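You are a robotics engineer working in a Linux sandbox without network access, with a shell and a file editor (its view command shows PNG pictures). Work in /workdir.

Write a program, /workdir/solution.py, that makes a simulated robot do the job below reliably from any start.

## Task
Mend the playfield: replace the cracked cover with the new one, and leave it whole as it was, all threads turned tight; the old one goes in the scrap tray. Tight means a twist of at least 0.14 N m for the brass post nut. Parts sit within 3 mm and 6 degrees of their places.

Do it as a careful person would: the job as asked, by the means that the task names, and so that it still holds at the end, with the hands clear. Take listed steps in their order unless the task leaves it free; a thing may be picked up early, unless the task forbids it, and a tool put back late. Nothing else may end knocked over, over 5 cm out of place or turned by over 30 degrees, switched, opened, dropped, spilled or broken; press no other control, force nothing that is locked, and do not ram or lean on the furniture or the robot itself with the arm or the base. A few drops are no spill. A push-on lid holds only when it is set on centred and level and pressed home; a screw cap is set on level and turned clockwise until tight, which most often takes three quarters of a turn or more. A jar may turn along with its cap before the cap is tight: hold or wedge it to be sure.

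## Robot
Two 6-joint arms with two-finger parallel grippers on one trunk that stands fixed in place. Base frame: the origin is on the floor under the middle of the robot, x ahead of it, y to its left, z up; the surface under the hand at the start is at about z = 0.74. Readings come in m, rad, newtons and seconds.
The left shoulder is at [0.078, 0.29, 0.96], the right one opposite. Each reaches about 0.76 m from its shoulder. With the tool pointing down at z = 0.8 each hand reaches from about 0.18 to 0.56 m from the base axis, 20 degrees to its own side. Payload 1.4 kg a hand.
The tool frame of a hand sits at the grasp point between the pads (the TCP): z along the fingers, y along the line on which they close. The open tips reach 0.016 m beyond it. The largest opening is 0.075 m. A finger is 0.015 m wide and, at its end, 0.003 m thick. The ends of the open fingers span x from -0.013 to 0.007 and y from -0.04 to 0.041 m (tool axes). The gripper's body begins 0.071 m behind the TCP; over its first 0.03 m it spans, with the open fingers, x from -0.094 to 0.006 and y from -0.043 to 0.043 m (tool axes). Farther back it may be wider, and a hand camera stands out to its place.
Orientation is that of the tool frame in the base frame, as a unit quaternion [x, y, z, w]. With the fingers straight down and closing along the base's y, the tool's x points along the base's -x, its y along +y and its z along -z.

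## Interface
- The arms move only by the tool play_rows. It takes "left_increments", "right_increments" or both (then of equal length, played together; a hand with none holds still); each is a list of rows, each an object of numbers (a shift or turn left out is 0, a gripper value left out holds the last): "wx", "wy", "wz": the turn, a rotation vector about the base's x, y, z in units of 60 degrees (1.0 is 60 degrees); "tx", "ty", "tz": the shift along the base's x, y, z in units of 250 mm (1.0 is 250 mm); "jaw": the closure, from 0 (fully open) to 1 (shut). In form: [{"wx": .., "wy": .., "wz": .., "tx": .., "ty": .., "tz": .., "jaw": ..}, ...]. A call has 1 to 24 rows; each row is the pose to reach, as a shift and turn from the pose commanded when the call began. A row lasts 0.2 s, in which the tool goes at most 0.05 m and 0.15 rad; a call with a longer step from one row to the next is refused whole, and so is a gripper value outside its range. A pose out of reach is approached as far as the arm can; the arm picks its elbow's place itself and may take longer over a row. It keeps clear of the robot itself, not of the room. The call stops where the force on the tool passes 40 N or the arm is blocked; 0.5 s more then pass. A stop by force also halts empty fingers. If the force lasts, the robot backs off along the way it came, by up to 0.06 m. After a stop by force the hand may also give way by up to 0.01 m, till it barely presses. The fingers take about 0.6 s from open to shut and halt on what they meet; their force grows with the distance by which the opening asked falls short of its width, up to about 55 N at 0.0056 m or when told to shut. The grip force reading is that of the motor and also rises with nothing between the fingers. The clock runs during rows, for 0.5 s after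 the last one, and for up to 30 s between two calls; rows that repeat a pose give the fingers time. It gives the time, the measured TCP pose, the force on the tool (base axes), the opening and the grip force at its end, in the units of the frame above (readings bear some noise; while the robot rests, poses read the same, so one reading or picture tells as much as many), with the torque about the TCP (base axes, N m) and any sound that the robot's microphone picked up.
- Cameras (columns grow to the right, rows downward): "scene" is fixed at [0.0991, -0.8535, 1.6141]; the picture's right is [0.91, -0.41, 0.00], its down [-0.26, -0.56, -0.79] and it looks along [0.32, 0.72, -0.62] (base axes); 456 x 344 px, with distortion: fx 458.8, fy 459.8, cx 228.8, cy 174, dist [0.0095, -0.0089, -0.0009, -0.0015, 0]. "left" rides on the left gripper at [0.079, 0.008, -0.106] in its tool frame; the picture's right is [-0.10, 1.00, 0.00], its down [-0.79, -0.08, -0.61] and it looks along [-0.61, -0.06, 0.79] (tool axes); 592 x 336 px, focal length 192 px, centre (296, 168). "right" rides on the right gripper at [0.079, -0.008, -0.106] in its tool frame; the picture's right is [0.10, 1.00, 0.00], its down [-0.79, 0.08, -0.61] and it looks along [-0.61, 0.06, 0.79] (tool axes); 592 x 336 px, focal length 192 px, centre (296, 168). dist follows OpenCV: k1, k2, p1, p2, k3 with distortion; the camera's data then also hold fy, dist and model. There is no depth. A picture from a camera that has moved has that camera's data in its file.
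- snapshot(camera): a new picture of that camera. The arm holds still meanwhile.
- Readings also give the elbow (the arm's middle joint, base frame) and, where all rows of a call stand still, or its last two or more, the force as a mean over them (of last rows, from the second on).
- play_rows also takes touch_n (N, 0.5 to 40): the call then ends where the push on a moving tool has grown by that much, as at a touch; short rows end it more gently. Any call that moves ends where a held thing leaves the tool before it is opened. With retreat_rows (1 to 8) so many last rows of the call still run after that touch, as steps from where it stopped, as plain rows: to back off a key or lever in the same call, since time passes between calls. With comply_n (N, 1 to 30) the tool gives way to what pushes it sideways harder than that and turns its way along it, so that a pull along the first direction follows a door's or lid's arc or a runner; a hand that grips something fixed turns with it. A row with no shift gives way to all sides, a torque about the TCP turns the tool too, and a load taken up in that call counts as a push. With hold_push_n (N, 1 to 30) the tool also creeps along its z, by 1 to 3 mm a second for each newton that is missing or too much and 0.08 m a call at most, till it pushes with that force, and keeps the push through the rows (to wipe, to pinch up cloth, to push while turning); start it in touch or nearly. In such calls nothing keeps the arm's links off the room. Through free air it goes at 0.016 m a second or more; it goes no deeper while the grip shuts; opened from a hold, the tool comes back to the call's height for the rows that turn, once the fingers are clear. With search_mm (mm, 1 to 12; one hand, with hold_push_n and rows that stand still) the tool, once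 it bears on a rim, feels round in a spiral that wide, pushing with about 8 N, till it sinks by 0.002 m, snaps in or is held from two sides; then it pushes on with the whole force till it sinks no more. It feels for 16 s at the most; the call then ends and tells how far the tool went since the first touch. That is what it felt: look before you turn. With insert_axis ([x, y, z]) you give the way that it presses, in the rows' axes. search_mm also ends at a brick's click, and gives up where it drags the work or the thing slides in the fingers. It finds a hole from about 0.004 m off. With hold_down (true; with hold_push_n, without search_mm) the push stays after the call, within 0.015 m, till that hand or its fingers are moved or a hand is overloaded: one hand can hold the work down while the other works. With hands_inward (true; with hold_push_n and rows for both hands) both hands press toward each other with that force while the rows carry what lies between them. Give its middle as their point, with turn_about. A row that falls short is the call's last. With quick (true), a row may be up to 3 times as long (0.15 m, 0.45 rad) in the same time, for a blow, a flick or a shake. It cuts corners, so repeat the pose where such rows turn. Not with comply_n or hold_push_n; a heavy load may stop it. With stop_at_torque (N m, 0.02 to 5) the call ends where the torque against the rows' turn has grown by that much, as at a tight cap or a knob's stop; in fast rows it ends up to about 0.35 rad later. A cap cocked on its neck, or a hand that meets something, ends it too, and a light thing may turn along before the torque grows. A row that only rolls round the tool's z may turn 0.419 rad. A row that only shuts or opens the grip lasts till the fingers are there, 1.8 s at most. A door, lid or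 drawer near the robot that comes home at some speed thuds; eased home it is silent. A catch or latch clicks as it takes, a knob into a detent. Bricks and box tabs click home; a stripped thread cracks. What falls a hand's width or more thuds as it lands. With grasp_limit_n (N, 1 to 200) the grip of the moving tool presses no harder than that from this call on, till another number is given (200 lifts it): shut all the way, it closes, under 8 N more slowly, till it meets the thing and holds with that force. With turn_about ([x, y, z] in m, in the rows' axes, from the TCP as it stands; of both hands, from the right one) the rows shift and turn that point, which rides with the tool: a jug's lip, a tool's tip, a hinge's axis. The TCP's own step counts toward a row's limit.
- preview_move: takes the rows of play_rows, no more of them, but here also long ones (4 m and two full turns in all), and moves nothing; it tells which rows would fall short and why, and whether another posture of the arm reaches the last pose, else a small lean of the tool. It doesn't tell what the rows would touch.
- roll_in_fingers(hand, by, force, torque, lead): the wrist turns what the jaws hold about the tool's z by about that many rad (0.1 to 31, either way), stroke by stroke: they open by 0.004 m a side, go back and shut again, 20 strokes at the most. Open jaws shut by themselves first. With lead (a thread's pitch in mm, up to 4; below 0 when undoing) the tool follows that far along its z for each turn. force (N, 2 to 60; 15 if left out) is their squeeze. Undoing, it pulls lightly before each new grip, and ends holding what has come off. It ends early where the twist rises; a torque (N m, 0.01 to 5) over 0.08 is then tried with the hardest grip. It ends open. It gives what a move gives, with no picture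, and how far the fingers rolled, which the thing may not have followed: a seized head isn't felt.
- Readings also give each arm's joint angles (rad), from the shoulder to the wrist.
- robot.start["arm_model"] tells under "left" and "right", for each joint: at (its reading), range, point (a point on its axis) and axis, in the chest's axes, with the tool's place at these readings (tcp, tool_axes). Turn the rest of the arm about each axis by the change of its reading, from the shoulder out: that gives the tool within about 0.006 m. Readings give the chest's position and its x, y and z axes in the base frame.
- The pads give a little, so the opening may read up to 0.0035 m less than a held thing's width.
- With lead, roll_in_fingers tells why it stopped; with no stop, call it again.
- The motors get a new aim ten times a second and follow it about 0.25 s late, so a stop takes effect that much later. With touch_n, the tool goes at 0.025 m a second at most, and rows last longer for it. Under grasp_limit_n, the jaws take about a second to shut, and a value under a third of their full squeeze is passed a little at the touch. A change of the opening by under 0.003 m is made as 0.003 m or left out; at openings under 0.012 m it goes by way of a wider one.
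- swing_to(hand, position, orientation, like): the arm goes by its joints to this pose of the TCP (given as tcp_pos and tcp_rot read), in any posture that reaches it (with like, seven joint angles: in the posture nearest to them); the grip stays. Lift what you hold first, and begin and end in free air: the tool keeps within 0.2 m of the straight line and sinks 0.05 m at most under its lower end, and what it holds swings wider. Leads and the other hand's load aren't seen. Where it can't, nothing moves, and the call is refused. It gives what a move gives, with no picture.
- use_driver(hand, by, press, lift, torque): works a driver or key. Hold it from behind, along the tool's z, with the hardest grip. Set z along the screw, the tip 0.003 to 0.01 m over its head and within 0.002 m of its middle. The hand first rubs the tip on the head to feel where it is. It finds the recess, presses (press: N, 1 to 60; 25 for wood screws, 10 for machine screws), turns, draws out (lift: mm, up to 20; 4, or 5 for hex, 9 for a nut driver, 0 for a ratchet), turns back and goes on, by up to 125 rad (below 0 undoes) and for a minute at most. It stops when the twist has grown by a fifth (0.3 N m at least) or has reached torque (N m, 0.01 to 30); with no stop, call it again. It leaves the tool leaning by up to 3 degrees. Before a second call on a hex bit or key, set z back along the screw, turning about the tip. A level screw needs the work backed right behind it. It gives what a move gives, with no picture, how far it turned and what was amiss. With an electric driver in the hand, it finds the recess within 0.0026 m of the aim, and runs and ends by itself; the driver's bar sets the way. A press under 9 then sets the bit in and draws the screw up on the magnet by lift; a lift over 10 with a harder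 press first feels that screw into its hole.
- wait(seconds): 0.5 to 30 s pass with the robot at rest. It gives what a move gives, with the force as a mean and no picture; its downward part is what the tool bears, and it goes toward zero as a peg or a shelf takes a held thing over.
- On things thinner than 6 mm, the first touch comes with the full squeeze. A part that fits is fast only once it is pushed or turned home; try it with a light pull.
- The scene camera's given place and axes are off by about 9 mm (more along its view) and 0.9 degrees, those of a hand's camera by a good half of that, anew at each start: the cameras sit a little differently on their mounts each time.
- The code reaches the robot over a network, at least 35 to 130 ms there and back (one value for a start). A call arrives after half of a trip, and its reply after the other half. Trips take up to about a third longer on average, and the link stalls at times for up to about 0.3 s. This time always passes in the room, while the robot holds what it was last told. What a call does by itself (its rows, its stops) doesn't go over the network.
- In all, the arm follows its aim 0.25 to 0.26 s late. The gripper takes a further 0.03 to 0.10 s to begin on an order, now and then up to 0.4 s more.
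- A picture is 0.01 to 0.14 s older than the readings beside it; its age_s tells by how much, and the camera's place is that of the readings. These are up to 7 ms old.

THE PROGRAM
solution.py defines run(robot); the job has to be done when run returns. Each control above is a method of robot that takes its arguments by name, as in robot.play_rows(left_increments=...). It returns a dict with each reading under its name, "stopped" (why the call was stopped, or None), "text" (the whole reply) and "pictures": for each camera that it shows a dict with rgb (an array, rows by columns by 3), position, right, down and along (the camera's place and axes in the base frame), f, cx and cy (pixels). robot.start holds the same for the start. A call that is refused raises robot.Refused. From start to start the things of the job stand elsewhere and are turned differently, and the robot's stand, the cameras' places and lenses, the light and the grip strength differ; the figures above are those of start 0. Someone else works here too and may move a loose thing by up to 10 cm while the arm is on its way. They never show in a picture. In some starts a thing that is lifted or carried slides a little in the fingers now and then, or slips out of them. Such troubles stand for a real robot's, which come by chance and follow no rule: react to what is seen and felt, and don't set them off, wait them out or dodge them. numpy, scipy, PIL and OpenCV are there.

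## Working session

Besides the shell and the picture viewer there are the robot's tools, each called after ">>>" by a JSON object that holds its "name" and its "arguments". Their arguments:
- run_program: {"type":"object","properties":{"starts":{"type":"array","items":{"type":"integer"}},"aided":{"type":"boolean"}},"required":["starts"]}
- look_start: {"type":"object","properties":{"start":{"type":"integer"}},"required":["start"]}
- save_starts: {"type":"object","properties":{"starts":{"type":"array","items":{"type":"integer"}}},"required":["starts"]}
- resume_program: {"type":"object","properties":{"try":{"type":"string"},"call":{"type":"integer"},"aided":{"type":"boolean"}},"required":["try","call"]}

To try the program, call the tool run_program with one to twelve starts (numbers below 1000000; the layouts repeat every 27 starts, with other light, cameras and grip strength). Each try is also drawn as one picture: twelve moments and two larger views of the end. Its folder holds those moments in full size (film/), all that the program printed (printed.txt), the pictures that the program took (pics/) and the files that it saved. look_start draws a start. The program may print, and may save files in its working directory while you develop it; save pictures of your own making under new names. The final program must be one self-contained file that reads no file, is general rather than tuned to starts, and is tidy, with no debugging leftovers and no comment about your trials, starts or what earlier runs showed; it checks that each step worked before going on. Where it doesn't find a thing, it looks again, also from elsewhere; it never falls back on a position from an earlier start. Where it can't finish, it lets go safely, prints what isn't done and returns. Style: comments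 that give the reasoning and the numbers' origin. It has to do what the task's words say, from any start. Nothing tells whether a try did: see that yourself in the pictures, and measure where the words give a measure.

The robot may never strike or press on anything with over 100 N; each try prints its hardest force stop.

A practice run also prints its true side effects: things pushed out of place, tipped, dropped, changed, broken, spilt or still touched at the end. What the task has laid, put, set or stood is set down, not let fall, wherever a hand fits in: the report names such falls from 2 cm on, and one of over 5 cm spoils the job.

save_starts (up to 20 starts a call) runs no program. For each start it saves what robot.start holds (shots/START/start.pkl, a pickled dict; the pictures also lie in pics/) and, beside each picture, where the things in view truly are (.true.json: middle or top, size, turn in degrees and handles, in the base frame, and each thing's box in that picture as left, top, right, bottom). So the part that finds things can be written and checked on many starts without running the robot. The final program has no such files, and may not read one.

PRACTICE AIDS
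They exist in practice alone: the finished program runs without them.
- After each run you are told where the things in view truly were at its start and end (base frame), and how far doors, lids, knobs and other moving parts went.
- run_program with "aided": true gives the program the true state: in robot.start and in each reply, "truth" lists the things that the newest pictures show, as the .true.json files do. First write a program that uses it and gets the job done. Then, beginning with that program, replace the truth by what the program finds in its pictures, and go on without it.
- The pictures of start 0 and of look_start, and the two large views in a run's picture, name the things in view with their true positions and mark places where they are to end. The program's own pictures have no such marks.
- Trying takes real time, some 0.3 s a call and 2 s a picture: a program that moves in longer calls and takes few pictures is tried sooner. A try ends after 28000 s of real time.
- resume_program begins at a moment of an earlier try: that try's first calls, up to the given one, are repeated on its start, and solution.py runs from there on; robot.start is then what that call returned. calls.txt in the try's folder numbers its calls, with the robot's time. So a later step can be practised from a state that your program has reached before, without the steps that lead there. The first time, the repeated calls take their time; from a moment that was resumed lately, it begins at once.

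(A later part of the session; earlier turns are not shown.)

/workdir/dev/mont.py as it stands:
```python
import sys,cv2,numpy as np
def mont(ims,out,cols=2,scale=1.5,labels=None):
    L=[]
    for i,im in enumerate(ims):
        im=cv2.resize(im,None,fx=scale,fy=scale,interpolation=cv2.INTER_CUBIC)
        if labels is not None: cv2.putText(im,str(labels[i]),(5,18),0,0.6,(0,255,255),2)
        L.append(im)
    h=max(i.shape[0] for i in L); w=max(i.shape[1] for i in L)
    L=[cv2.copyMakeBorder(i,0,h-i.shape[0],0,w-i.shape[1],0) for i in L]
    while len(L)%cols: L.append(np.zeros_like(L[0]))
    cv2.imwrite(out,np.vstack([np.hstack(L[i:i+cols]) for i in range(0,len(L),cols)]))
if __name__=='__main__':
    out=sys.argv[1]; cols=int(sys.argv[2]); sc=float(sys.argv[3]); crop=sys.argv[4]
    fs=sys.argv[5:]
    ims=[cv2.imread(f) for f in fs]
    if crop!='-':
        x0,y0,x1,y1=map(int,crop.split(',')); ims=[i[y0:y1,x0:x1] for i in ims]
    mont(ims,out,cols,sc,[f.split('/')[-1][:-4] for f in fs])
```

```bash
cd /workdir && ls runs | tail -14 && cat dev/tr.sh dev/lib.py dev/moves.py dev/fake.py && ls runs/019_start205 && grep -n "" runs/019_start205/trace.txt | cut -c1-210 | sed -n 1,200p | tail -75
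```

```text
017_start138
017_start145
018_start200
018_start202
018_start205
018_start213
018_start219
018_start223
019_start200
019_start202
019_start205
019_start219
019_start226
019_start230
#!/bin/bash
# tr.sh run from to
grep -v "approach\|no anchor\|wrench\|lower\|>>\|ready_nut\|find_nut" runs/$1/trace.txt | awk -F'[][ ]' -v a=$2 -v b=$3 '$2>=a && $2<=b' | sed 's/, (\[-5[23].0, 60.0, 39.0\], 0)//; s/(\[-5[23].0, 60.0, 39.0\], 0), //; s/\.0\([],]\)/\1/g; s/ t[0-9]*\] */] /; s/Trying again: //' | cut -c1-150
import glob,pickle,json,sys
import numpy as np
exec(''.join(open(f).read() for f in sorted(glob.glob('/workdir/src/[a-y]_*.py'))))
np.set_printoptions(precision=1, suppress=True, linewidth=170)
sys.path.insert(0,'/workdir/dev')
from mont import mont
def start(n): return pickle.load(open(f'/workdir/shots/{n}/start.pkl','rb'))
def truth(n):
    out={}
    for c in ('scene','left','right'):
        for t in json.load(open(f'/workdir/shots/{n}/pics/000_{c}.true.json'))['things']:
            if 'centre' in t: out.setdefault(t['name'],t)
    return out
def tpose(t,z): return level([*t['centre'][:2],z],np.radians(t['yaw']))
def tfield(n): return tpose(truth(n)['cracked cover'],.796)@frame(None,-SEAT*MM)
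def loadlog(run):
    L=pickle.load(open(f'/workdir/runs/{run}/log.pkl','rb')); n=int(run.split('start')[1].split('_')[0])
    F=tfield(n%27)
    if F is None:
        t=[t for t in L[0]['truth'] if t['name']=='cracked cover'][0]; F=tpose(t,.796)@frame(None,-SEAT*MM)
    for l in L:
        if l['rgb'].ndim<3: l['rgb']=cv2.imdecode(l['rgb'],1)
        v=View.__new__(View); v.rgb=l['rgb'].astype(np.float32); v.pose=l['pose']; v.tool=l['tool']; v.read=l['read']
        pic=l.get('cam') or start(n)['pictures'][l['side']]
        v.focal=np.array([pic['f'],pic.get('fy',pic['f'])]); v.centre=np.array([pic['cx'],pic['cy']])-.5
        v.hidden=np.zeros(v.rgb.shape[:2],np.uint8); l['view']=v.without(v.tool,gripper_solids(l['w']))
        l['W']=W=l['field']@inv(F)
        l['nuts']=[(apply(W,t['centre']),t['tilt'],t['yaw']) for t in l['truth'] or [] if t['name']=='brass post nut']
    return L
# where loose things truly were, whenever that changes
exec(open('/workdir/dev/lib.py').read())
for run in sys.argv[2:]:
    L=loadlog(run); last={}
    for l in L:
        for name in sys.argv[1].split(','):
            cur=sorted([(*(apply(inv(l['field'])@l['W'],t['centre'])/MM).round().astype(int).tolist(),int(t['yaw']),int(t['tilt'])) for t in l['truth'] or [] if name in t['name'] and 'centre' in t])
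            key=[c[:3]+c[4:] for c in cur]
            if cur and (name not in last or any(all(np.abs(np.subtract(k,o)).max()>2 for o in last[name]) for k in key)):
                print(run[4:],l['call'],name,cur,'tcp',(apply(inv(l['field']),l['tool'][:3,3])/MM).round())
                last[name]=key
class R: pass
def fake(n):
    r=R(); r.start=start(n); j=Job(r); t=truth(n)
    j.field=F=tfield(n); j.seat=F@frame(None,SEAT*MM); j.room.put("slab",F,[SLAB]); j.room.put("fittings",F,[*FITTINGS,*STUDS.values(),LEAFLET])
    j.seen["tray"]=tpose(t["scrap tray"],TRAY_FLOOR); j.room.put('tray',j.seen['tray'],TRAY_WALLS); j.seen['new']=new=tpose(t['new cover'],REST_TOP+.003); j.room.put('rest',new,RAILS)
    return j
calls.txt
film
film.png
log.pkl
pics
printed.txt
solution.py
states.pkl
trace.txt
126:[308 t459]    look_over None
127:[310 t461]    signs [[-48.0, -276.0, -14.0]] true stale
128:[313 t470]   (no anchor)
129:[315 t473]   (no anchor)
130:[316 t474] !! play_rows ['right hand out of reach, approached as far as the arm can: row 3 (row 3: joint 4 at its end (1 is at the shoulder); shor']
131:[317 t475] !! play_rows ['right hand out of reach, approached as far as the arm can: row 1 (row 1: joint 4 at its end (1 is at the shoulder); shor']
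132:[318 t476] !! play_rows ['right hand out of reach, approached as far as the arm can: row 1 (row 1: joint 4 at its end (1 is at the shoulder); shor']
133:[318 t476] ** Trying again: a place is out of the right arm's reach
134:[320 t477] !! play_rows ['right hand out of reach, approached as far as the arm can: row 1 (row 1: joint 4 at its end (1 is at the shoulder); shor']
135:[320 t477] >> take_nut_off 2
136:[320 t477]    wrench [  20. -109.   21.]
137:[321 t478] !! play_rows ['right hand out of reach, approached as far as the arm can: row 1 (row 1: joint 4 at its end (1 is at the shoulder); shor']
138:[322 t479] !! play_rows ['right hand out of reach, approached as far as the arm can: row 1 (row 1: joint 4 at its end (1 is at the shoulder); shor']
139:[323 t479] !! play_rows ['right hand out of reach, approached as far as the arm can: row 1 (row 1: joint 4 at its end (1 is at the shoulder); shor']
140:[323 t479] ** Trying again: a place is out of the right arm's reach
141:[325 t481] !! play_rows ['right hand out of reach, approached as far as the arm can: row 1 (row 1: joint 4 at its end (1 is at the shoulder); shor']
142:[325 t481] >> take_nut_off 2
143:[325 t481]    wrench [  20. -109.   21.]
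144:[326 t482] !! play_rows ['right hand out of reach, approached as far as the arm can: row 1 (row 1: joint 4 at its end (1 is at the shoulder); shor']
145:[333 t496]    look_over None
146:[335 t501]    signs [[-44.0, -20.0, 43.0]] true stale
147:[341 t510]    inspect [-44. -20.  43.] -> False score -6 true stale
148:[343 t512]    signs [[-47.0, -14.0, 43.0]] true stale
149:[346 t521]    signs [[-35.0, -17.0, 41.0], [-42.0, -278.0, -13.0]] true stale
150:[348 t525]   (no anchor)
151:[350 t528]   (no anchor)
152:[351 t529] !! play_rows ['right hand out of reach, approached as far as the arm can: row 3 (row 3: joint 4 at its end (1 is at the shoulder); shor']
153:[352 t530] !! play_rows ['right hand out of reach, approached as far as the arm can: row 1 (row 1: joint 4 at its end (1 is at the shoulder); shor']
154:[353 t530] !! play_rows ['right hand out of reach, approached as far as the arm can: row 1 (row 1: joint 4 at its end (1 is at the shoulder); shor']
155:[353 t530] ** Trying again: a place is out of the right arm's reach
156:[355 t532] !! play_rows ['right hand out of reach, approached as far as the arm can: row 1 (row 1: joint 4 at its end (1 is at the shoulder); shor']
157:[355 t532] >> take_nut_off 2
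158:[355 t532]    wrench [  20. -109.   21.]
159:[362 t546]    look_over None
160:[364 t548]    signs [[-48.0, -275.0, -14.0]] true stale
161:[367 t558]   (no anchor)
162:[369 t560]   (no anchor)
163:[370 t561] !! play_rows ['right hand out of reach, approached as far as the arm can: row 3 (row 3: joint 4 at its end (1 is at the shoulder); shor']
164:[371 t562] !! play_rows ['right hand out of reach, approached as far as the arm can: row 1 (row 1: joint 4 at its end (1 is at the shoulder); shor']
165:[372 t563] !! play_rows ['right hand out of reach, approached as far as the arm can: row 1 (row 1: joint 4 at its end (1 is at the shoulder); shor']
166:[372 t563] ** Trying again: a place is out of the right arm's reach
167:[374 t564] !! play_rows ['right hand out of reach, approached as far as the arm can: row 1 (row 1: joint 4 at its end (1 is at the shoulder); shor']
168:[374 t564] >> take_nut_off 2
169:[374 t564]    wrench [  20. -109.   21.]
170:[375 t565] !! play_rows ['right hand out of reach, approached as far as the arm can: row 1 (row 1: joint 4 at its end (1 is at the shoulder); shor']
171:[376 t566] !! play_rows ['right hand out of reach, approached as far as the arm can: row 1 (row 1: joint 4 at its end (1 is at the shoulder); shor']
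172:[377 t567] !! play_rows ['right hand out of reach, approached as far as the arm can: row 1 (row 1: joint 4 at its end (1 is at the shoulder); shor']
173:[377 t567] ** Trying again: a place is out of the right arm's reach
174:[379 t568] !! play_rows ['right hand out of reach, approached as far as the arm can: row 1 (row 1: joint 4 at its end (1 is at the shoulder); shor']
175:[379 t568] >> take_nut_off 2
176:[379 t568]    wrench [  20. -109.   21.]
177:[386 t582]    look_over None
178:[388 t587]    signs [[-44.0, -19.0, 43.0]] true stale
179:[394 t596]    inspect [-44. -19.  43.] -> False score -2 true stale
180:[396 t598]    signs [[-48.0, -14.0, 43.0], [-48.0, -14.0, 43.0], [-48.0, -14.0, 43.0]] true stale
181:[399 t607]    signs [[-34.0, -17.0, 41.0], [-42.0, -279.0, -13.0]] true stale
182:[401 t612]   (no anchor)
183:[403 t614]   (no anchor)
184:[404 t615] !! play_rows ['right hand out of reach, approached as far as the arm can: row 3 (row 3: joint 4 at its end (1 is at the shoulder); shor']
185:[405 t616] !! play_rows ['right hand out of reach, approached as far as the arm can: row 1 (row 1: joint 4 at its end (1 is at the shoulder); shor']
186:[406 t617] !! play_rows ['right hand out of reach, approached as far as the arm can: row 1 (row 1: joint 4 at its end (1 is at the shoulder); shor']
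187:[406 t617] ** Trying again: a place is out of the right arm's reach
188:[408 t618] !! play_rows ['right hand out of reach, approached as far as the arm can: row 1 (row 1: joint 4 at its end (1 is at the shoulder); shor']
189:[408 t618] >> take_nut_off 2
190:[408 t618]    wrench [  20. -109.   21.]
191:[409 t619] !! play_rows ['right hand out of reach, approached as far as the arm can: row 1 (row 1: joint 4 at its end (1 is at the shoulder); shor']
192:[416 t634]    look_over None
193:[418 t636]    signs [[-48.0, -275.0, -14.0]] true stale
194:[421 t645]   (no anchor)
195:[423 t647]   (no anchor)
196:[424 t648] !! play_rows ['right hand out of reach, approached as far as the arm can: row 3 (row 3: joint 4 at its end (1 is at the shoulder); shor']
197:[425 t649] !! play_rows ['right hand out of reach, approached as far as the arm can: row 1 (row 1: joint 4 at its end (1 is at the shoulder); shor']
198:[426 t650] !! play_rows ['right hand out of reach, approached as far as the arm can: row 1 (row 1: joint 4 at its end (1 is at the shoulder); shor']
199:[426 t650] ** Trying again: a place is out of the right arm's reach
200:[428 t651] !! play_rows ['right hand out of reach, approached as far as the arm can: row 1 (row 1: joint 4 at its end (1 is at the shoulder); shor']
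```

```bash
cd /workdir && sed -n 50,125p runs/019_start205/trace.txt | grep -v "no anchor" | cut -c1-190; sed -n 150,160p runs/019_start205/calls.txt | cut -c1-200
```

```text
[162 t275] !! play_rows ['left hand out of reach, approached as far as the arm can: row 1 (row 1: joint 4 at its end (1 is at the shoulder); short']
[164 t276] !! play_rows ['left hand out of reach, approached as far as the arm can: row 1 (row 1: joint 4 at its end (1 is at the shoulder); short']
[166 t277] !! play_rows ['left hand out of reach, approached as far as the arm can: row 1 (row 1: joint 4 at its end (1 is at the shoulder); short']
[168 t278] !! play_rows ['left hand out of reach, approached as far as the arm can: row 1 (row 1: joint 4 at its end (1 is at the shoulder); short']
[170 t279] !! play_rows ['left hand out of reach, approached as far as the arm can: row 2 (row 2: joint 4 at its end (1 is at the shoulder); short']
[171 t279]    approach [ -0.3  -4.3 -33.6] [  2.1  -7.  -28.8] [  3.9  -7.9 -28.2] [  4.9  -7.8 -25.9] [  6.6  -7.7 -24.9] [  5.   -6.7 -25.3] [  5.9  -7.6 -21.8]
[171 t279] ** Trying again: the left hand does not get to its place
[173 t280] !! play_rows ['left hand out of reach, approached as far as the arm can: row 2 (row 2: joint 4 at its end (1 is at the shoulder); short']
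[173 t280] >> take_nut_off 2
[173 t280]    wrench [  20. -109.   21.]
[174 t282] !! play_rows ['left hand out of reach, approached as far as the arm can: row 1 (row 1: joint 4 at its end (1 is at the shoulder); short']
[175 t283] !! play_rows ['left hand out of reach, approached as far as the arm can: row 1 (row 1: joint 4 at its end (1 is at the shoulder); short']
[176 t283] !! play_rows ['left hand out of reach, approached as far as the arm can: row 1 (row 1: joint 4 at its end (1 is at the shoulder); short']
[176 t283] ** Trying again: a place is out of the left arm's reach
[178 t286] !! play_rows ['left hand out of reach, approached as far as the arm can: row 1 (row 1: joint 4 at its end (1 is at the shoulder); short']
[178 t286] >> take_nut_off 2
[178 t286]    wrench [  20. -109.   21.]
[184 t295]    look_over None
[186 t297]    signs [] true [([-52.0, 60.0, 39.0], 0), ([-65.0, -76.0, 8.0], 180)]
[188 t299]    signs [] true [([-52.0, 60.0, 39.0], 0), ([-65.0, -76.0, 8.0], 180)]
[190 t301]    signs [[-65.0, -75.0, 9.0]] true [([-52.0, 60.0, 39.0], 0), ([-65.0, -76.0, 8.0], 180)]
[196 t308]    inspect [-65. -75.   9.] -> ([-63.0, -76.0, 5.0], 180) score 385 true [([-52.0, 60.0, 39.0], 0), ([-65.0, -76.0, 8.0], 180)]
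[196 t308]    find_nut [-63. -76.  14.] tilt 180
[197 t313] !! play_rows ['left hand out of reach, approached as far as the arm can: row 14 (row 14: joint 4 at its end (1 is at the shoulder); sho']
[198 t314] !! play_rows ['left hand out of reach, approached as far as the arm can: row 1 (row 1: joint 4 at its end (1 is at the shoulder); short']
[199 t314] !! play_rows ['left hand out of reach, approached as far as the arm can: row 1 (row 1: joint 4 at its end (1 is at the shoulder); short']
[201 t316] !! play_rows ['left hand out of reach, approached as far as the arm can: row 2 (row 2: joint 4 at its end (1 is at the shoulder); short']
[208 t320]    approach [  2.4  -3.8 -32.3] [  1.2  -3.8 -31.2] [ 3.1 -2.8  1.4] [2.2 0.3 1.4] [1.2 0.5 0.8]
[209 t321]    take_nut left lean 30 rights 150 held [3.5 0.1 6.1] w 0.019
[212 t329]    lower [-104. -137.  -13.] tilt 105
[214 t332]    park_nut [-104. -137.  -11.] tilt 105 lean 45
[214 t332]    ready_nut False
[214 t332] >> take_nut_off 2
[214 t332]    wrench [  20. -109.   21.]
[220 t342]    look_over None
[222 t345]    signs [[-97.0, -139.0, -14.0]] true [([-52.0, 60.0, 39.0], 0), ([-99.0, -140.0, -14.0], 90)]
[228 t352]    inspect [ -97. -139.  -14.] -> ([-97.0, -141.0, -14.0], 90) score 343 true [([-52.0, 60.0, 39.0], 0), ([-99.0, -140.0, -14.0], 90)]
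[228 t352]    find_nut [-104. -136.  -14.] tilt 90
[242 t364]    approach [  0.9  -1.4 -30.1] [  0.    0.  -17.9] [-0.4 -0.8 -5.3] [-1.1  0.3 -3.1] [-1.2  0.5 -3. ] [-0.9  1.1 -2.8] [-0.   1.1 -2.7]
[243 t366]    take_nut left lean 33 rights 59 held [ 7.1 -0.1 17.1] w 0.019
[246 t373]    lower [ -60. -125.  -25.] tilt 14
[248 t375]    park_nut [ -60. -125.  -23.] tilt 14 lean 45
[248 t375]    ready_nut False
[248 t375] >> take_nut_off 2
[248 t375]    wrench [  20. -109.   21.]
[254 t385]    look_over None
[256 t387]    signs [] true [([-52.0, 60.0, 39.0], 0), ([-65.0, -126.0, -17.0], 0)]
[258 t388]    signs [] true [([-52.0, 60.0, 39.0], 0), ([-65.0, -126.0, -17.0], 0)]
[260 t391]    signs [[-64.0, -126.0, -15.0]] true [([-52.0, 60.0, 39.0], 0), ([-65.0, -126.0, -17.0], 0)]
[266 t398]    inspect [ -64. -126.  -15.] -> ([-65.0, -126.0, -15.0], 0) score 585 true [([-52.0, 60.0, 39.0], 0), ([-65.0, -126.0, -17.0], 0)]
[266 t398]    find_nut [ -65. -126.  -24.] tilt 0
[266 t398]    ready_nut True
[267 t398] ** RESULT 1 True 129 [0, 0]
[273 t405]    approach [  1.1  -1.7 -34.8] [ -0.2  -2.2 -14.8] [-1.5  0.3 -0.3]
[274 t406]    take_nut left lean 25 rights 25 held [ 5.4 -0.  20.8] w 0.019
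[275 t409] DROP at [-40. -90.  48.]
[278 t412] >> take_nut_off 2
[278 t412]    wrench [  20. -109.   21.]
[284 t422]    look_over None
[286 t425]    signs [[-46.0, -278.0, -15.0]] true stale
[292 t438] !! play_rows ['right hand out of reach, approached as far as the arm can: row 3 (row 3: joint 4 at its end (1 is at the shoulder); shor']
[293 t438] !! play_rows ['right hand out of reach, approached as far as the arm can: row 1 (row 1: joint 4 at its end (1 is at the shoulder); shor']
[294 t439] !! play_rows ['right hand out of reach, approached as far as the arm can: row 1 (row 1: joint 4 at its end (1 is at the shoulder); shor']
[294 t439] ** Trying again: a place is out of the right arm's reach
[296 t441] !! play_rows ['right hand out of reach, approached as far as the arm can: row 1 (row 1: joint 4 at its end (1 is at the shoulder); shor']
[296 t441] >> take_nut_off 2
[296 t441]    wrench [  20. -109.   21.]
[297 t442] !! play_rows ['right hand out of reach, approached as far as the arm can: row 1 (row 1: joint 4 at its end (1 is at the shoulder); shor']
[298 t443] !! play_rows ['right hand out of reach, approached as far as the arm can: row 1 (row 1: joint 4 at its end (1 is at the shoulder); shor']
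[299 t443] !! play_rows ['right hand out of reach, approached as far as the arm can: row 1 (row 1: joint 4 at its end (1 is at the shoulder); shor']
[299 t443] ** Trying again: a place is out of the right arm's reach
[301 t445] !! play_rows ['right hand out of reach, approached as far as the arm can: row 1 (row 1: joint 4 at its end (1 is at the shoulder); shor']
[301 t445] >> take_nut_off 2
[301 t445]    wrench [  20. -109.   21.]
150 262.1 s play_rows
151 262.1 s snapshot
152 264.4 s play_rows
153 264.5 s snapshot
154 266.9 s play_rows
155 266.9 s snapshot
156 271.2 s play_rows
157 272.1 s play_rows
158 272.8 s play_rows
159 272.9 s snapshot
160 273.9 s play_rows
```

```bash
cd /workdir && for r in runs/019_start* runs/018_start*; do grep -A1 "   approach" $r/trace.txt | grep -v "^--" | paste - - 2>/dev/null | grep "take_nut " | awk -v r=${r:5} '{print r, $0}' | sed 's/approach.*\(\[[^]]*\]\) *\(\[[^]]*\]\)\t/\1 \2/' | cut -c1-170; done | awk 'length($0)>0' | grep -v "lean \(1[0-9]\|2[0-4]\) rights \(1[0-9]\|2[0-6]\|9\) " | head -70
```

```text
019_start200 [220 t375]    [-0.1 -0.4 -2.9] [0.  0.2 0.4][221 t377]    take_nut left lean 45 rights 45 held [ 8.6 -0.  18.6] w 0.019
019_start202 [100 t197]    [ -1.6  -0.5 -17.5] [-1.5  0.  -0.2][101 t198]    take_nut left lean 30 rights 60 held [ 7.   0.  13.8] w 0.019
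019_start202 [241 t393]    [  0.4   1.2 -15.4] [-0.7  1.7 -0.4][242 t394]    take_nut right lean 30 rights 150 held [0.5 0.  5.6] w 0.019
019_start202 [269 t447]    [  0.2   1.5 -16.3] [-0.4  0.7  0.2][270 t449]    take_nut right lean 30 rights 60 held [ 7.5 -0.  13.6] w 0.019
019_start202 [322 t526]    [  0.1   1.7 -17.1] [ 0.2  0.3 -0.7][323 t527]    take_nut left lean 38 rights 38 held [ 7.8  0.  20.5] w 0.019
019_start202 [376 t596]    [  1.3   0.4 -17.3] [-1.2 -0.7 -0.1][377 t597]    take_nut left lean 38 rights 38 held [ 8.9  0.  19. ] w 0.019
019_start205 [76 t168]    [ -0.6  -0.1 -17.9] [-0.5  0.4  0.1][77 t169]    take_nut left lean 25 rights 25 held [ 5.7 -0.  20.3] w 0.019
019_start205 [109 t205]    [ 4.9 -4.7 -0.5] [ 0.7 -0.9 -3.4][110 t206]    take_nut left lean 45 rights 46 held [10.9  0.  21.8] w 0.019
019_start205 [136 t240]    [  0.2  -0.4 -16.9] [-0.5 -0.1 -0.8][137 t241]    take_nut left lean 25 rights 25 held [ 5.8  0.1 21.2] w 0.019
019_start205 [208 t320]    [2.2 0.3 1.4] [1.2 0.5 0.8][209 t321]    take_nut left lean 30 rights 150 held [3.5 0.1 6.1] w 0.019
019_start205 [242 t364]    [-0.9  1.1 -2.8] [-0.   1.1 -2.7][243 t366]    take_nut left lean 33 rights 59 held [ 7.1 -0.1 17.1] w 0.019
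019_start205 [273 t405]    [ -0.2  -2.2 -14.8] [-1.5  0.3 -0.3][274 t406]    take_nut left lean 25 rights 25 held [ 5.4 -0.  20.8] w 0.019
019_start219 [148 t281]    [ -0.6   0.5 -18.8] [-1.6 -0.2 -1.8][149 t283]    take_nut left lean 30 rights -15 held [-0.5  0.  18.6] w 0.019
019_start219 [233 t410]    [ 1.3 -1.  -2.9] [-0.4  0.1  1.7][234 t412]    take_nut left lean 30 rights -150 held [-2.7 -0.   4.5] w 0.019
019_start219 [268 t460]    [ 1.9  1.7 -5.2] [ 2.   1.7 -5. ][269 t462]    take_nut left lean 30 rights 149 held [-2.8 -0.   9.2] w 0.019
019_start219 [295 t508]    [  0.3  -0.5 -14.7] [-1.5 -0.  -0. ][296 t510]    take_nut left lean 30 rights 150 held [ 2.5 -0.   6.4] w 0.018
019_start219 [322 t556]    [  0.2  -0.1 -15.3] [-0.8 -0.3  0.1][323 t558]    take_nut left lean 30 rights 60 held [ 8. -0. 14.] w 0.019
019_start219 [400 t678]    [ -0.7   0.  -15.8] [ 0.1 -0.4 -0.7][401 t680]    take_nut left lean 30 rights 150 held [1.5 0.  6.6] w 0.018
019_start219 [449 t770]    [  0.3  -0.4 -14.1] [ 0.3 -0.9  1.9][450 t771]    take_nut left lean 30 rights 60 held [ 8.1 -0.  12.1] w 0.019
019_start226 [74 t165]    [ -1.    1.2 -17.2] [ 1.3  0.7 -0.4][75 t167]    take_nut left lean 25 rights 25 held [ 4.2  0.  21.6] w 0.018
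019_start226 [100 t199]    [  1.4  -0.4 -14.3] [-0.   0.1 -1.2][101 t200]    take_nut left lean 25 rights 25 held [ 5.5  0.  21.7] w 0.019
019_start226 [126 t235]    [  1.4  -0.9 -15.5] [-0.4  0.1 -0.3][127 t236]    take_nut left lean 25 rights 25 held [ 5.1 -0.  21. ] w 0.019
019_start226 [216 t381]    [ -0.8  -0.3 -19.4] [-0.1  0.7  0.6][217 t383]    take_nut left lean 1 rights 6 held [-0.2 -6.3 12.3] w 0.019
019_start230 [88 t184]    [-2.2 -0.5 -1.1] [-1.1 -1.3  1. ][89 t186]    take_nut left lean 38 rights 38 held [ 7.4  0.  18.7] w 0.018
019_start230 [215 t365]    [ 1.5 -1.4 -1.3] [ 0.2 -0.7  1. ][216 t367]    take_nut left lean 46 rights 45 held [ 7.8 -0.1 18.5] w 0.019
018_start200 [139 t255]    [-0.3 -0.3 -2.1] [-0.  -0.2 -1.6][140 t256]    take_nut left lean 1 rights 180 held [0.1 0.  4.7] w 0.019
018_start200 [169 t310]    [  1.1   2.  -14.5] [-0.4  0.4  1.1][170 t312]    take_nut right lean 30 rights 150 held [2.3 0.  5. ] w 0.019
018_start200 [199 t366]    [  2.2   1.8 -12.3] [-0.6  0.1 -0.5][200 t368]    take_nut right lean 31 rights 60 held [ 7.6  0.  14.3] w 0.019
018_start202 [307 t476]    [-1.6  1.4 -3.1] [-1.2  1.1 -3.2][308 t477]    take_nut right lean 31 rights 59 held [ 4.7 -0.  16.2] w 0.019
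018_start205 [74 t167]    [ -0.8  -0.2 -18.1] [ 0.4 -0.6  1. ][75 t168]    take_nut left lean 25 rights 25 held [ 3.9 -0.  20.1] w 0.019
018_start205 [101 t201]    [ 1.6 -1.9  0.8] [-1.1  0.2  0.6][102 t202]    take_nut left lean 29 rights 30 held [ 6.7  0.  19.4] w 0.019
018_start205 [128 t236]    [  0.   -0.4 -18.7] [ 0.5 -0.7  1. ][129 t238]    take_nut left lean 25 rights 25 held [ 3.8  0.  20.2] w 0.019
018_start213 [118 t215]    [0.8 5.8 0.6] [-0.6 -1.4  0.1][119 t216]    take_nut left lean 15 rights -105 held [-8.1  0.   6.2] w 0.019
018_start213 [147 t275]    [ -1.1   1.5 -16.1] [-1.   0.4 -0.1][148 t276]    take_nut left lean 30 rights 150 held [ 2.7 -0.   6.6] w 0.018
018_start213 [176 t331]    [  0.   -0.9 -16.8] [-0.3 -1.5 -0.9][177 t332]    take_nut left lean 30 rights 60 held [ 6.3 -0.  14.2] w 0.019
018_start213 [284 t503]    [  1.5   0.9 -14.9] [1.3 0.5 0.7][285 t504]    take_nut left lean 31 rights 150 held [1.8 0.  5.1] w 0.018
018_start213 [316 t567]    [ -1.6   0.4 -14.4] [-0.9 -0.1 -1.2][317 t569]    take_nut left lean 30 rights 60 held [ 7.5  0.  15.2] w 0.019
018_start223 [127 t243]    [  1.9   0.4 -15.6] [ 1.   1.6 -1. ][128 t245]    take_nut left lean 30 rights 30 held [ 5.3 -0.  22. ] w 0.019
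018_start223 [196 t355]    [ 2.7 -0.4 -0.3] [ 1.5  0.6 -0.6][197 t357]    take_nut left lean 30 rights 30 held [ 5.  -0.  21.8] w 0.019
018_start223 [248 t435]    [  0.6   0.2 -16. ] [ 0.7 -0.5  0.8][249 t437]    take_nut left lean 30 rights 30 held [ 5.   0.1 20.2] w 0.019
018_start223 [306 t524]    [  1.1  -0.7 -14.5] [ 1.6  0.3 -0.1][307 t525]    take_nut left lean 30 rights 30 held [ 4.8  0.1 21.3] w 0.019
```

```bash
cd /workdir && for r in 019_start202 019_start226 019_start230; do echo $r; grep -B3 -A1 "arm stopped" runs/$r/trace.txt | grep -v "no anchor\|^--\|wrench\|>>" | cut -c1-200 | head -24; done
```

```text
019_start202
[212 t347] !! play_rows ['stops so far: 1, the hardest at 40 N', 'stopped in row 2 (left hand): the force on the tool passed its limit at 40 N (the readings are from after the stop); the']
[212 t347]    approach [ -0.5  -4.1 -34.5] [ -1.8  -0.7 -17.5] [-0.6  0.2 -6.7] [-0.8  0.3 -7.1] [-2.1  0.6 -0.9] [-0.9  0.7 -5.6]
[212 t347] ** Trying again: the left arm stopped: stopped in row 2 (left hand): the force on the tool passed its limit at 40 N (the readings are from after the stop); the commanded pose is now the mea
019_start226
[248 t432]    find_nut [-183.  -67.  -20.] tilt 45
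[262 t442]    approach [  1.9   3.  -37.9] [  3.5   4.6 -16.7] [-0.1 -1.1 -4.2] [-0.4 -0.8 -3.9] [-0.1 -1.2 -3.7] [-2.  -2.4 -3. ] [-1.7 -2.4 -2.8]
[263 t443] !! play_rows ['stops so far: 1, the hardest at 40 N', 'stopped in row 1 (left hand): the force on the tool passed its limit at 40 N (the readings are from after the stop); the']
[263 t443] ** Trying again: the left arm stopped: stopped in row 1 (left hand): the force on the tool passed its limit at 40 N (the readings are from after the stop); the commanded pose is now the mea
[293 t473]    approach [  1.4  -1.3 -29.7] [  3.1   4.3 -17.1] [ 0.8  2.3 -4.1] [ 0.5  1.8 -3.5] [ 0.9  1.7 -4.1] [-1.8 -0.9 -2.4] [ 2.8  3.  -5.7]
[293 t473] ** Trying again: the left hand does not get to its place
[294 t474] !! play_rows ['stops so far: 2, the hardest at 42 N', 'stopped in row 1 (left hand): the force on the tool passed its limit at 42 N (the readings are from after the stop); the']
[294 t474] ** Trying again: the left arm stopped: stopped in row 1 (left hand): the force on the tool passed its limit at 42 N (the readings are from after the stop); the commanded pose is now the mea
[310 t498]    find_nut [-184.  -67.  -20.] tilt 45
[324 t508]    approach [  5.6  -0.9 -30.2] [ -0.1   1.5 -17. ] [ 1.2  0.6 -3.9] [ 1.2  0.9 -3.9] [ 1.   0.5 -3.5] [-1.3 -1.5 -2.5] [ 1.2  0.6 -3.7]
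[325 t509] !! play_rows ['stops so far: 3, the hardest at 42 N', 'stopped in row 1 (left hand): the force on the tool passed its limit at 41 N (the readings are from after the stop); the']
[325 t509] ** Trying again: the left arm stopped: stopped in row 1 (left hand): the force on the tool passed its limit at 41 N (the readings are from after the stop); the commanded pose is now the mea
[371 t559]    find_nut [-183.  -68.  -20.] tilt 45
[384 t569] !! play_rows ['stops so far: 4, the hardest at 43 N', 'stopped in row 2 (left hand): the force on the tool passed its limit at 43 N (the readings are from after the stop); the']
[384 t569]    approach [  3.2  -0.3 -30.4] [  1.3   3.1 -17.4] [ 0.2  0.6 -3.9] [ 1.   0.6 -3.8] [ 0.9  1.1 -4.2] [ 0.5  0.6 -3.9]
[384 t569] ** Trying again: the left arm stopped: stopped in row 2 (left hand): the force on the tool passed its limit at 43 N (the readings are from after the stop); the commanded pose is now the mea
[400 t593]    find_nut [-184.  -67.  -20.] tilt 45
[413 t602] !! play_rows ['stops so far: 5, the hardest at 45 N', 'stopped in row 2 (left hand): the force on the tool passed its limit at 45 N (the readings are from after the stop); the']
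[413 t602]    approach [  2.6  -0.3 -29.4] [  0.2   2.6 -18.1] [ 0.6  0.7 -3.8] [ 0.7  0.7 -4.3] [ 0.4  0.6 -4.1] [ 0.4  0.6 -4.2]
[413 t602] ** Trying again: the left arm stopped: stopped in row 2 (left hand): the force on the tool passed its limit at 45 N (the readings are from after the stop); the commanded pose is now the mea
[429 t622]    find_nut [-184.  -68.  -20.] tilt 45
[442 t631] !! play_rows ['stops so far: 6, the hardest at 46 N', 'stopped in row 2 (left hand): the force on the tool passed its limit at 46 N (the readings are from after the stop); the']
[442 t631]    approach [  2.5   0.6 -30.5] [  0.5   2.4 -17.1] [ 1.6  1.8 -3.9] [ 1.1  1.7 -4.2] [ 1.4  1.1 -4.3] [ 2.3  1.  -4.7]
[442 t631] ** Trying again: the left arm stopped: stopped in row 2 (left hand): the force on the tool passed its limit at 46 N (the readings are from after the stop); the commanded pose is now the mea
019_start230
[138 t258]    find_nut [-44. -60.   0.] tilt 0
[143 t264] !! play_rows ['stops so far: 1, the hardest at 54 N', 'stopped in row 3 (left hand): the force on the tool passed its limit at 54 N (the readings are from after the stop); the']
[143 t264]    approach [ -0.7  -2.4 -31.4] [ -0.9  -0.  -19.3]
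[143 t264] ** Trying again: the left arm stopped: stopped in row 3 (left hand): the force on the tool passed its limit at 54 N (the readings are from after the stop); the commanded pose is now the mea
[159 t292]    find_nut [-43. -60.   0.] tilt 0
[164 t298] !! play_rows ['stops so far: 2, the hardest at 58 N', 'stopped in row 3 (left hand): the force on the tool passed its limit at 58 N (the readings are from after the stop); the']
[164 t298]    approach [ -0.7  -2.7 -29. ] [ -0.9   0.6 -21.3]
[164 t298] ** Trying again: the left arm stopped: stopped in row 3 (left hand): the force on the tool passed its limit at 58 N (the readings are from after the stop); the commanded pose is now the mea
[182 t324]    find_nut [-44. -60.   0.] tilt 0
[187 t330] !! play_rows ['stops so far: 3, the hardest at 58 N', 'stopped in row 3 (left hand): the force on the tool passed its limit at 45 N (the readings are from after the stop); the']
[187 t330]    approach [ -0.1  -2.  -29.6] [ -0.3  -1.  -19.1]
[187 t330] ** Trying again: the left arm stopped: stopped in row 3 (left hand): the force on the tool passed its limit at 45 N (the readings are from after the stop); the commanded pose is now the mea
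```

```bash
cd /workdir && cat dev/show.py && python3 dev/show.py 019_start226 2 1.4 - 244 246 250 258 && grep "inspect" runs/019_start226/trace.txt | tail -8 | cut -c1-200
```

```text
# usage: show.py run cols scale crop call...   (looks nearest to these calls; a:b = range)
exec(open('/workdir/dev/lib.py').read())
L=pickle.load(open(glob.glob(f'/workdir/runs/{sys.argv[1]}/log.pkl')[0],'rb'))
sel=[]
for a in sys.argv[5:]:
    if ':' in a: lo,hi=map(int,a.split(':')); sel+=[l for l in L if lo<=l['call']<=hi]
    else: sel.append(min(L,key=lambda l:abs(l['call']-int(a))))
ims=[(cv2.imdecode(l['rgb'],1) if l['rgb'].ndim<3 else l['rgb'])[...,::-1].copy() for l in sel]
if sys.argv[4]!='-':
    x0,y0,x1,y1=map(int,sys.argv[4].split(',')); ims=[i[y0:y1,x0:x1] for i in ims]
mont(ims,'/workdir/v/a.png',int(sys.argv[2]),float(sys.argv[3]),[l['call'] for l in sel])
[248 t432]    inspect [-180.  -72.  -13.] -> ([-180.0, -72.0, -13.0], 45) score 352 true [([-179.0, -73.0, -14.0], 90), ([-17.0, -48.0, 39.0], 0)]
[279 t463]    inspect [-178.  -72.  -14.] -> ([-180.0, -73.0, -13.0], 45) score 367 true [([-179.0, -73.0, -14.0], 90), ([-17.0, -48.0, 39.0], 0)]
[310 t498]    inspect [-180.  -72.  -13.] -> ([-180.0, -73.0, -13.0], 45) score 362 true [([-179.0, -73.0, -14.0], 90), ([-17.0, -48.0, 39.0], 0)]
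[341 t528]    inspect [-178.  -73.  -14.] -> ([-180.0, -73.0, -13.0], 45) score 368 true [([-179.0, -73.0, -14.0], 90), ([-17.0, -48.0, 39.0], 0)]
[371 t559]    inspect [-180.  -72.  -14.] -> ([-180.0, -73.0, -13.0], 45) score 359 true [([-179.0, -73.0, -14.0], 90), ([-17.0, -48.0, 39.0], 0)]
[400 t593]    inspect [-180.  -73.  -13.] -> ([-180.0, -73.0, -13.0], 45) score 357 true [([-179.0, -73.0, -14.0], 90), ([-17.0, -48.0, 39.0], 0)]
[429 t622]    inspect [-178.  -73.  -14.] -> ([-180.0, -73.0, -13.0], 45) score 368 true [([-179.0, -73.0, -14.0], 90), ([-17.0, -48.0, 39.0], 0)]
[458 t652]    inspect [-179.  -73.  -14.] -> ([-180.0, -73.0, -13.0], 45) score 358 true [([-179.0, -73.0, -14.0], 90), ([-17.0, -48.0, 39.0], 0)]
```

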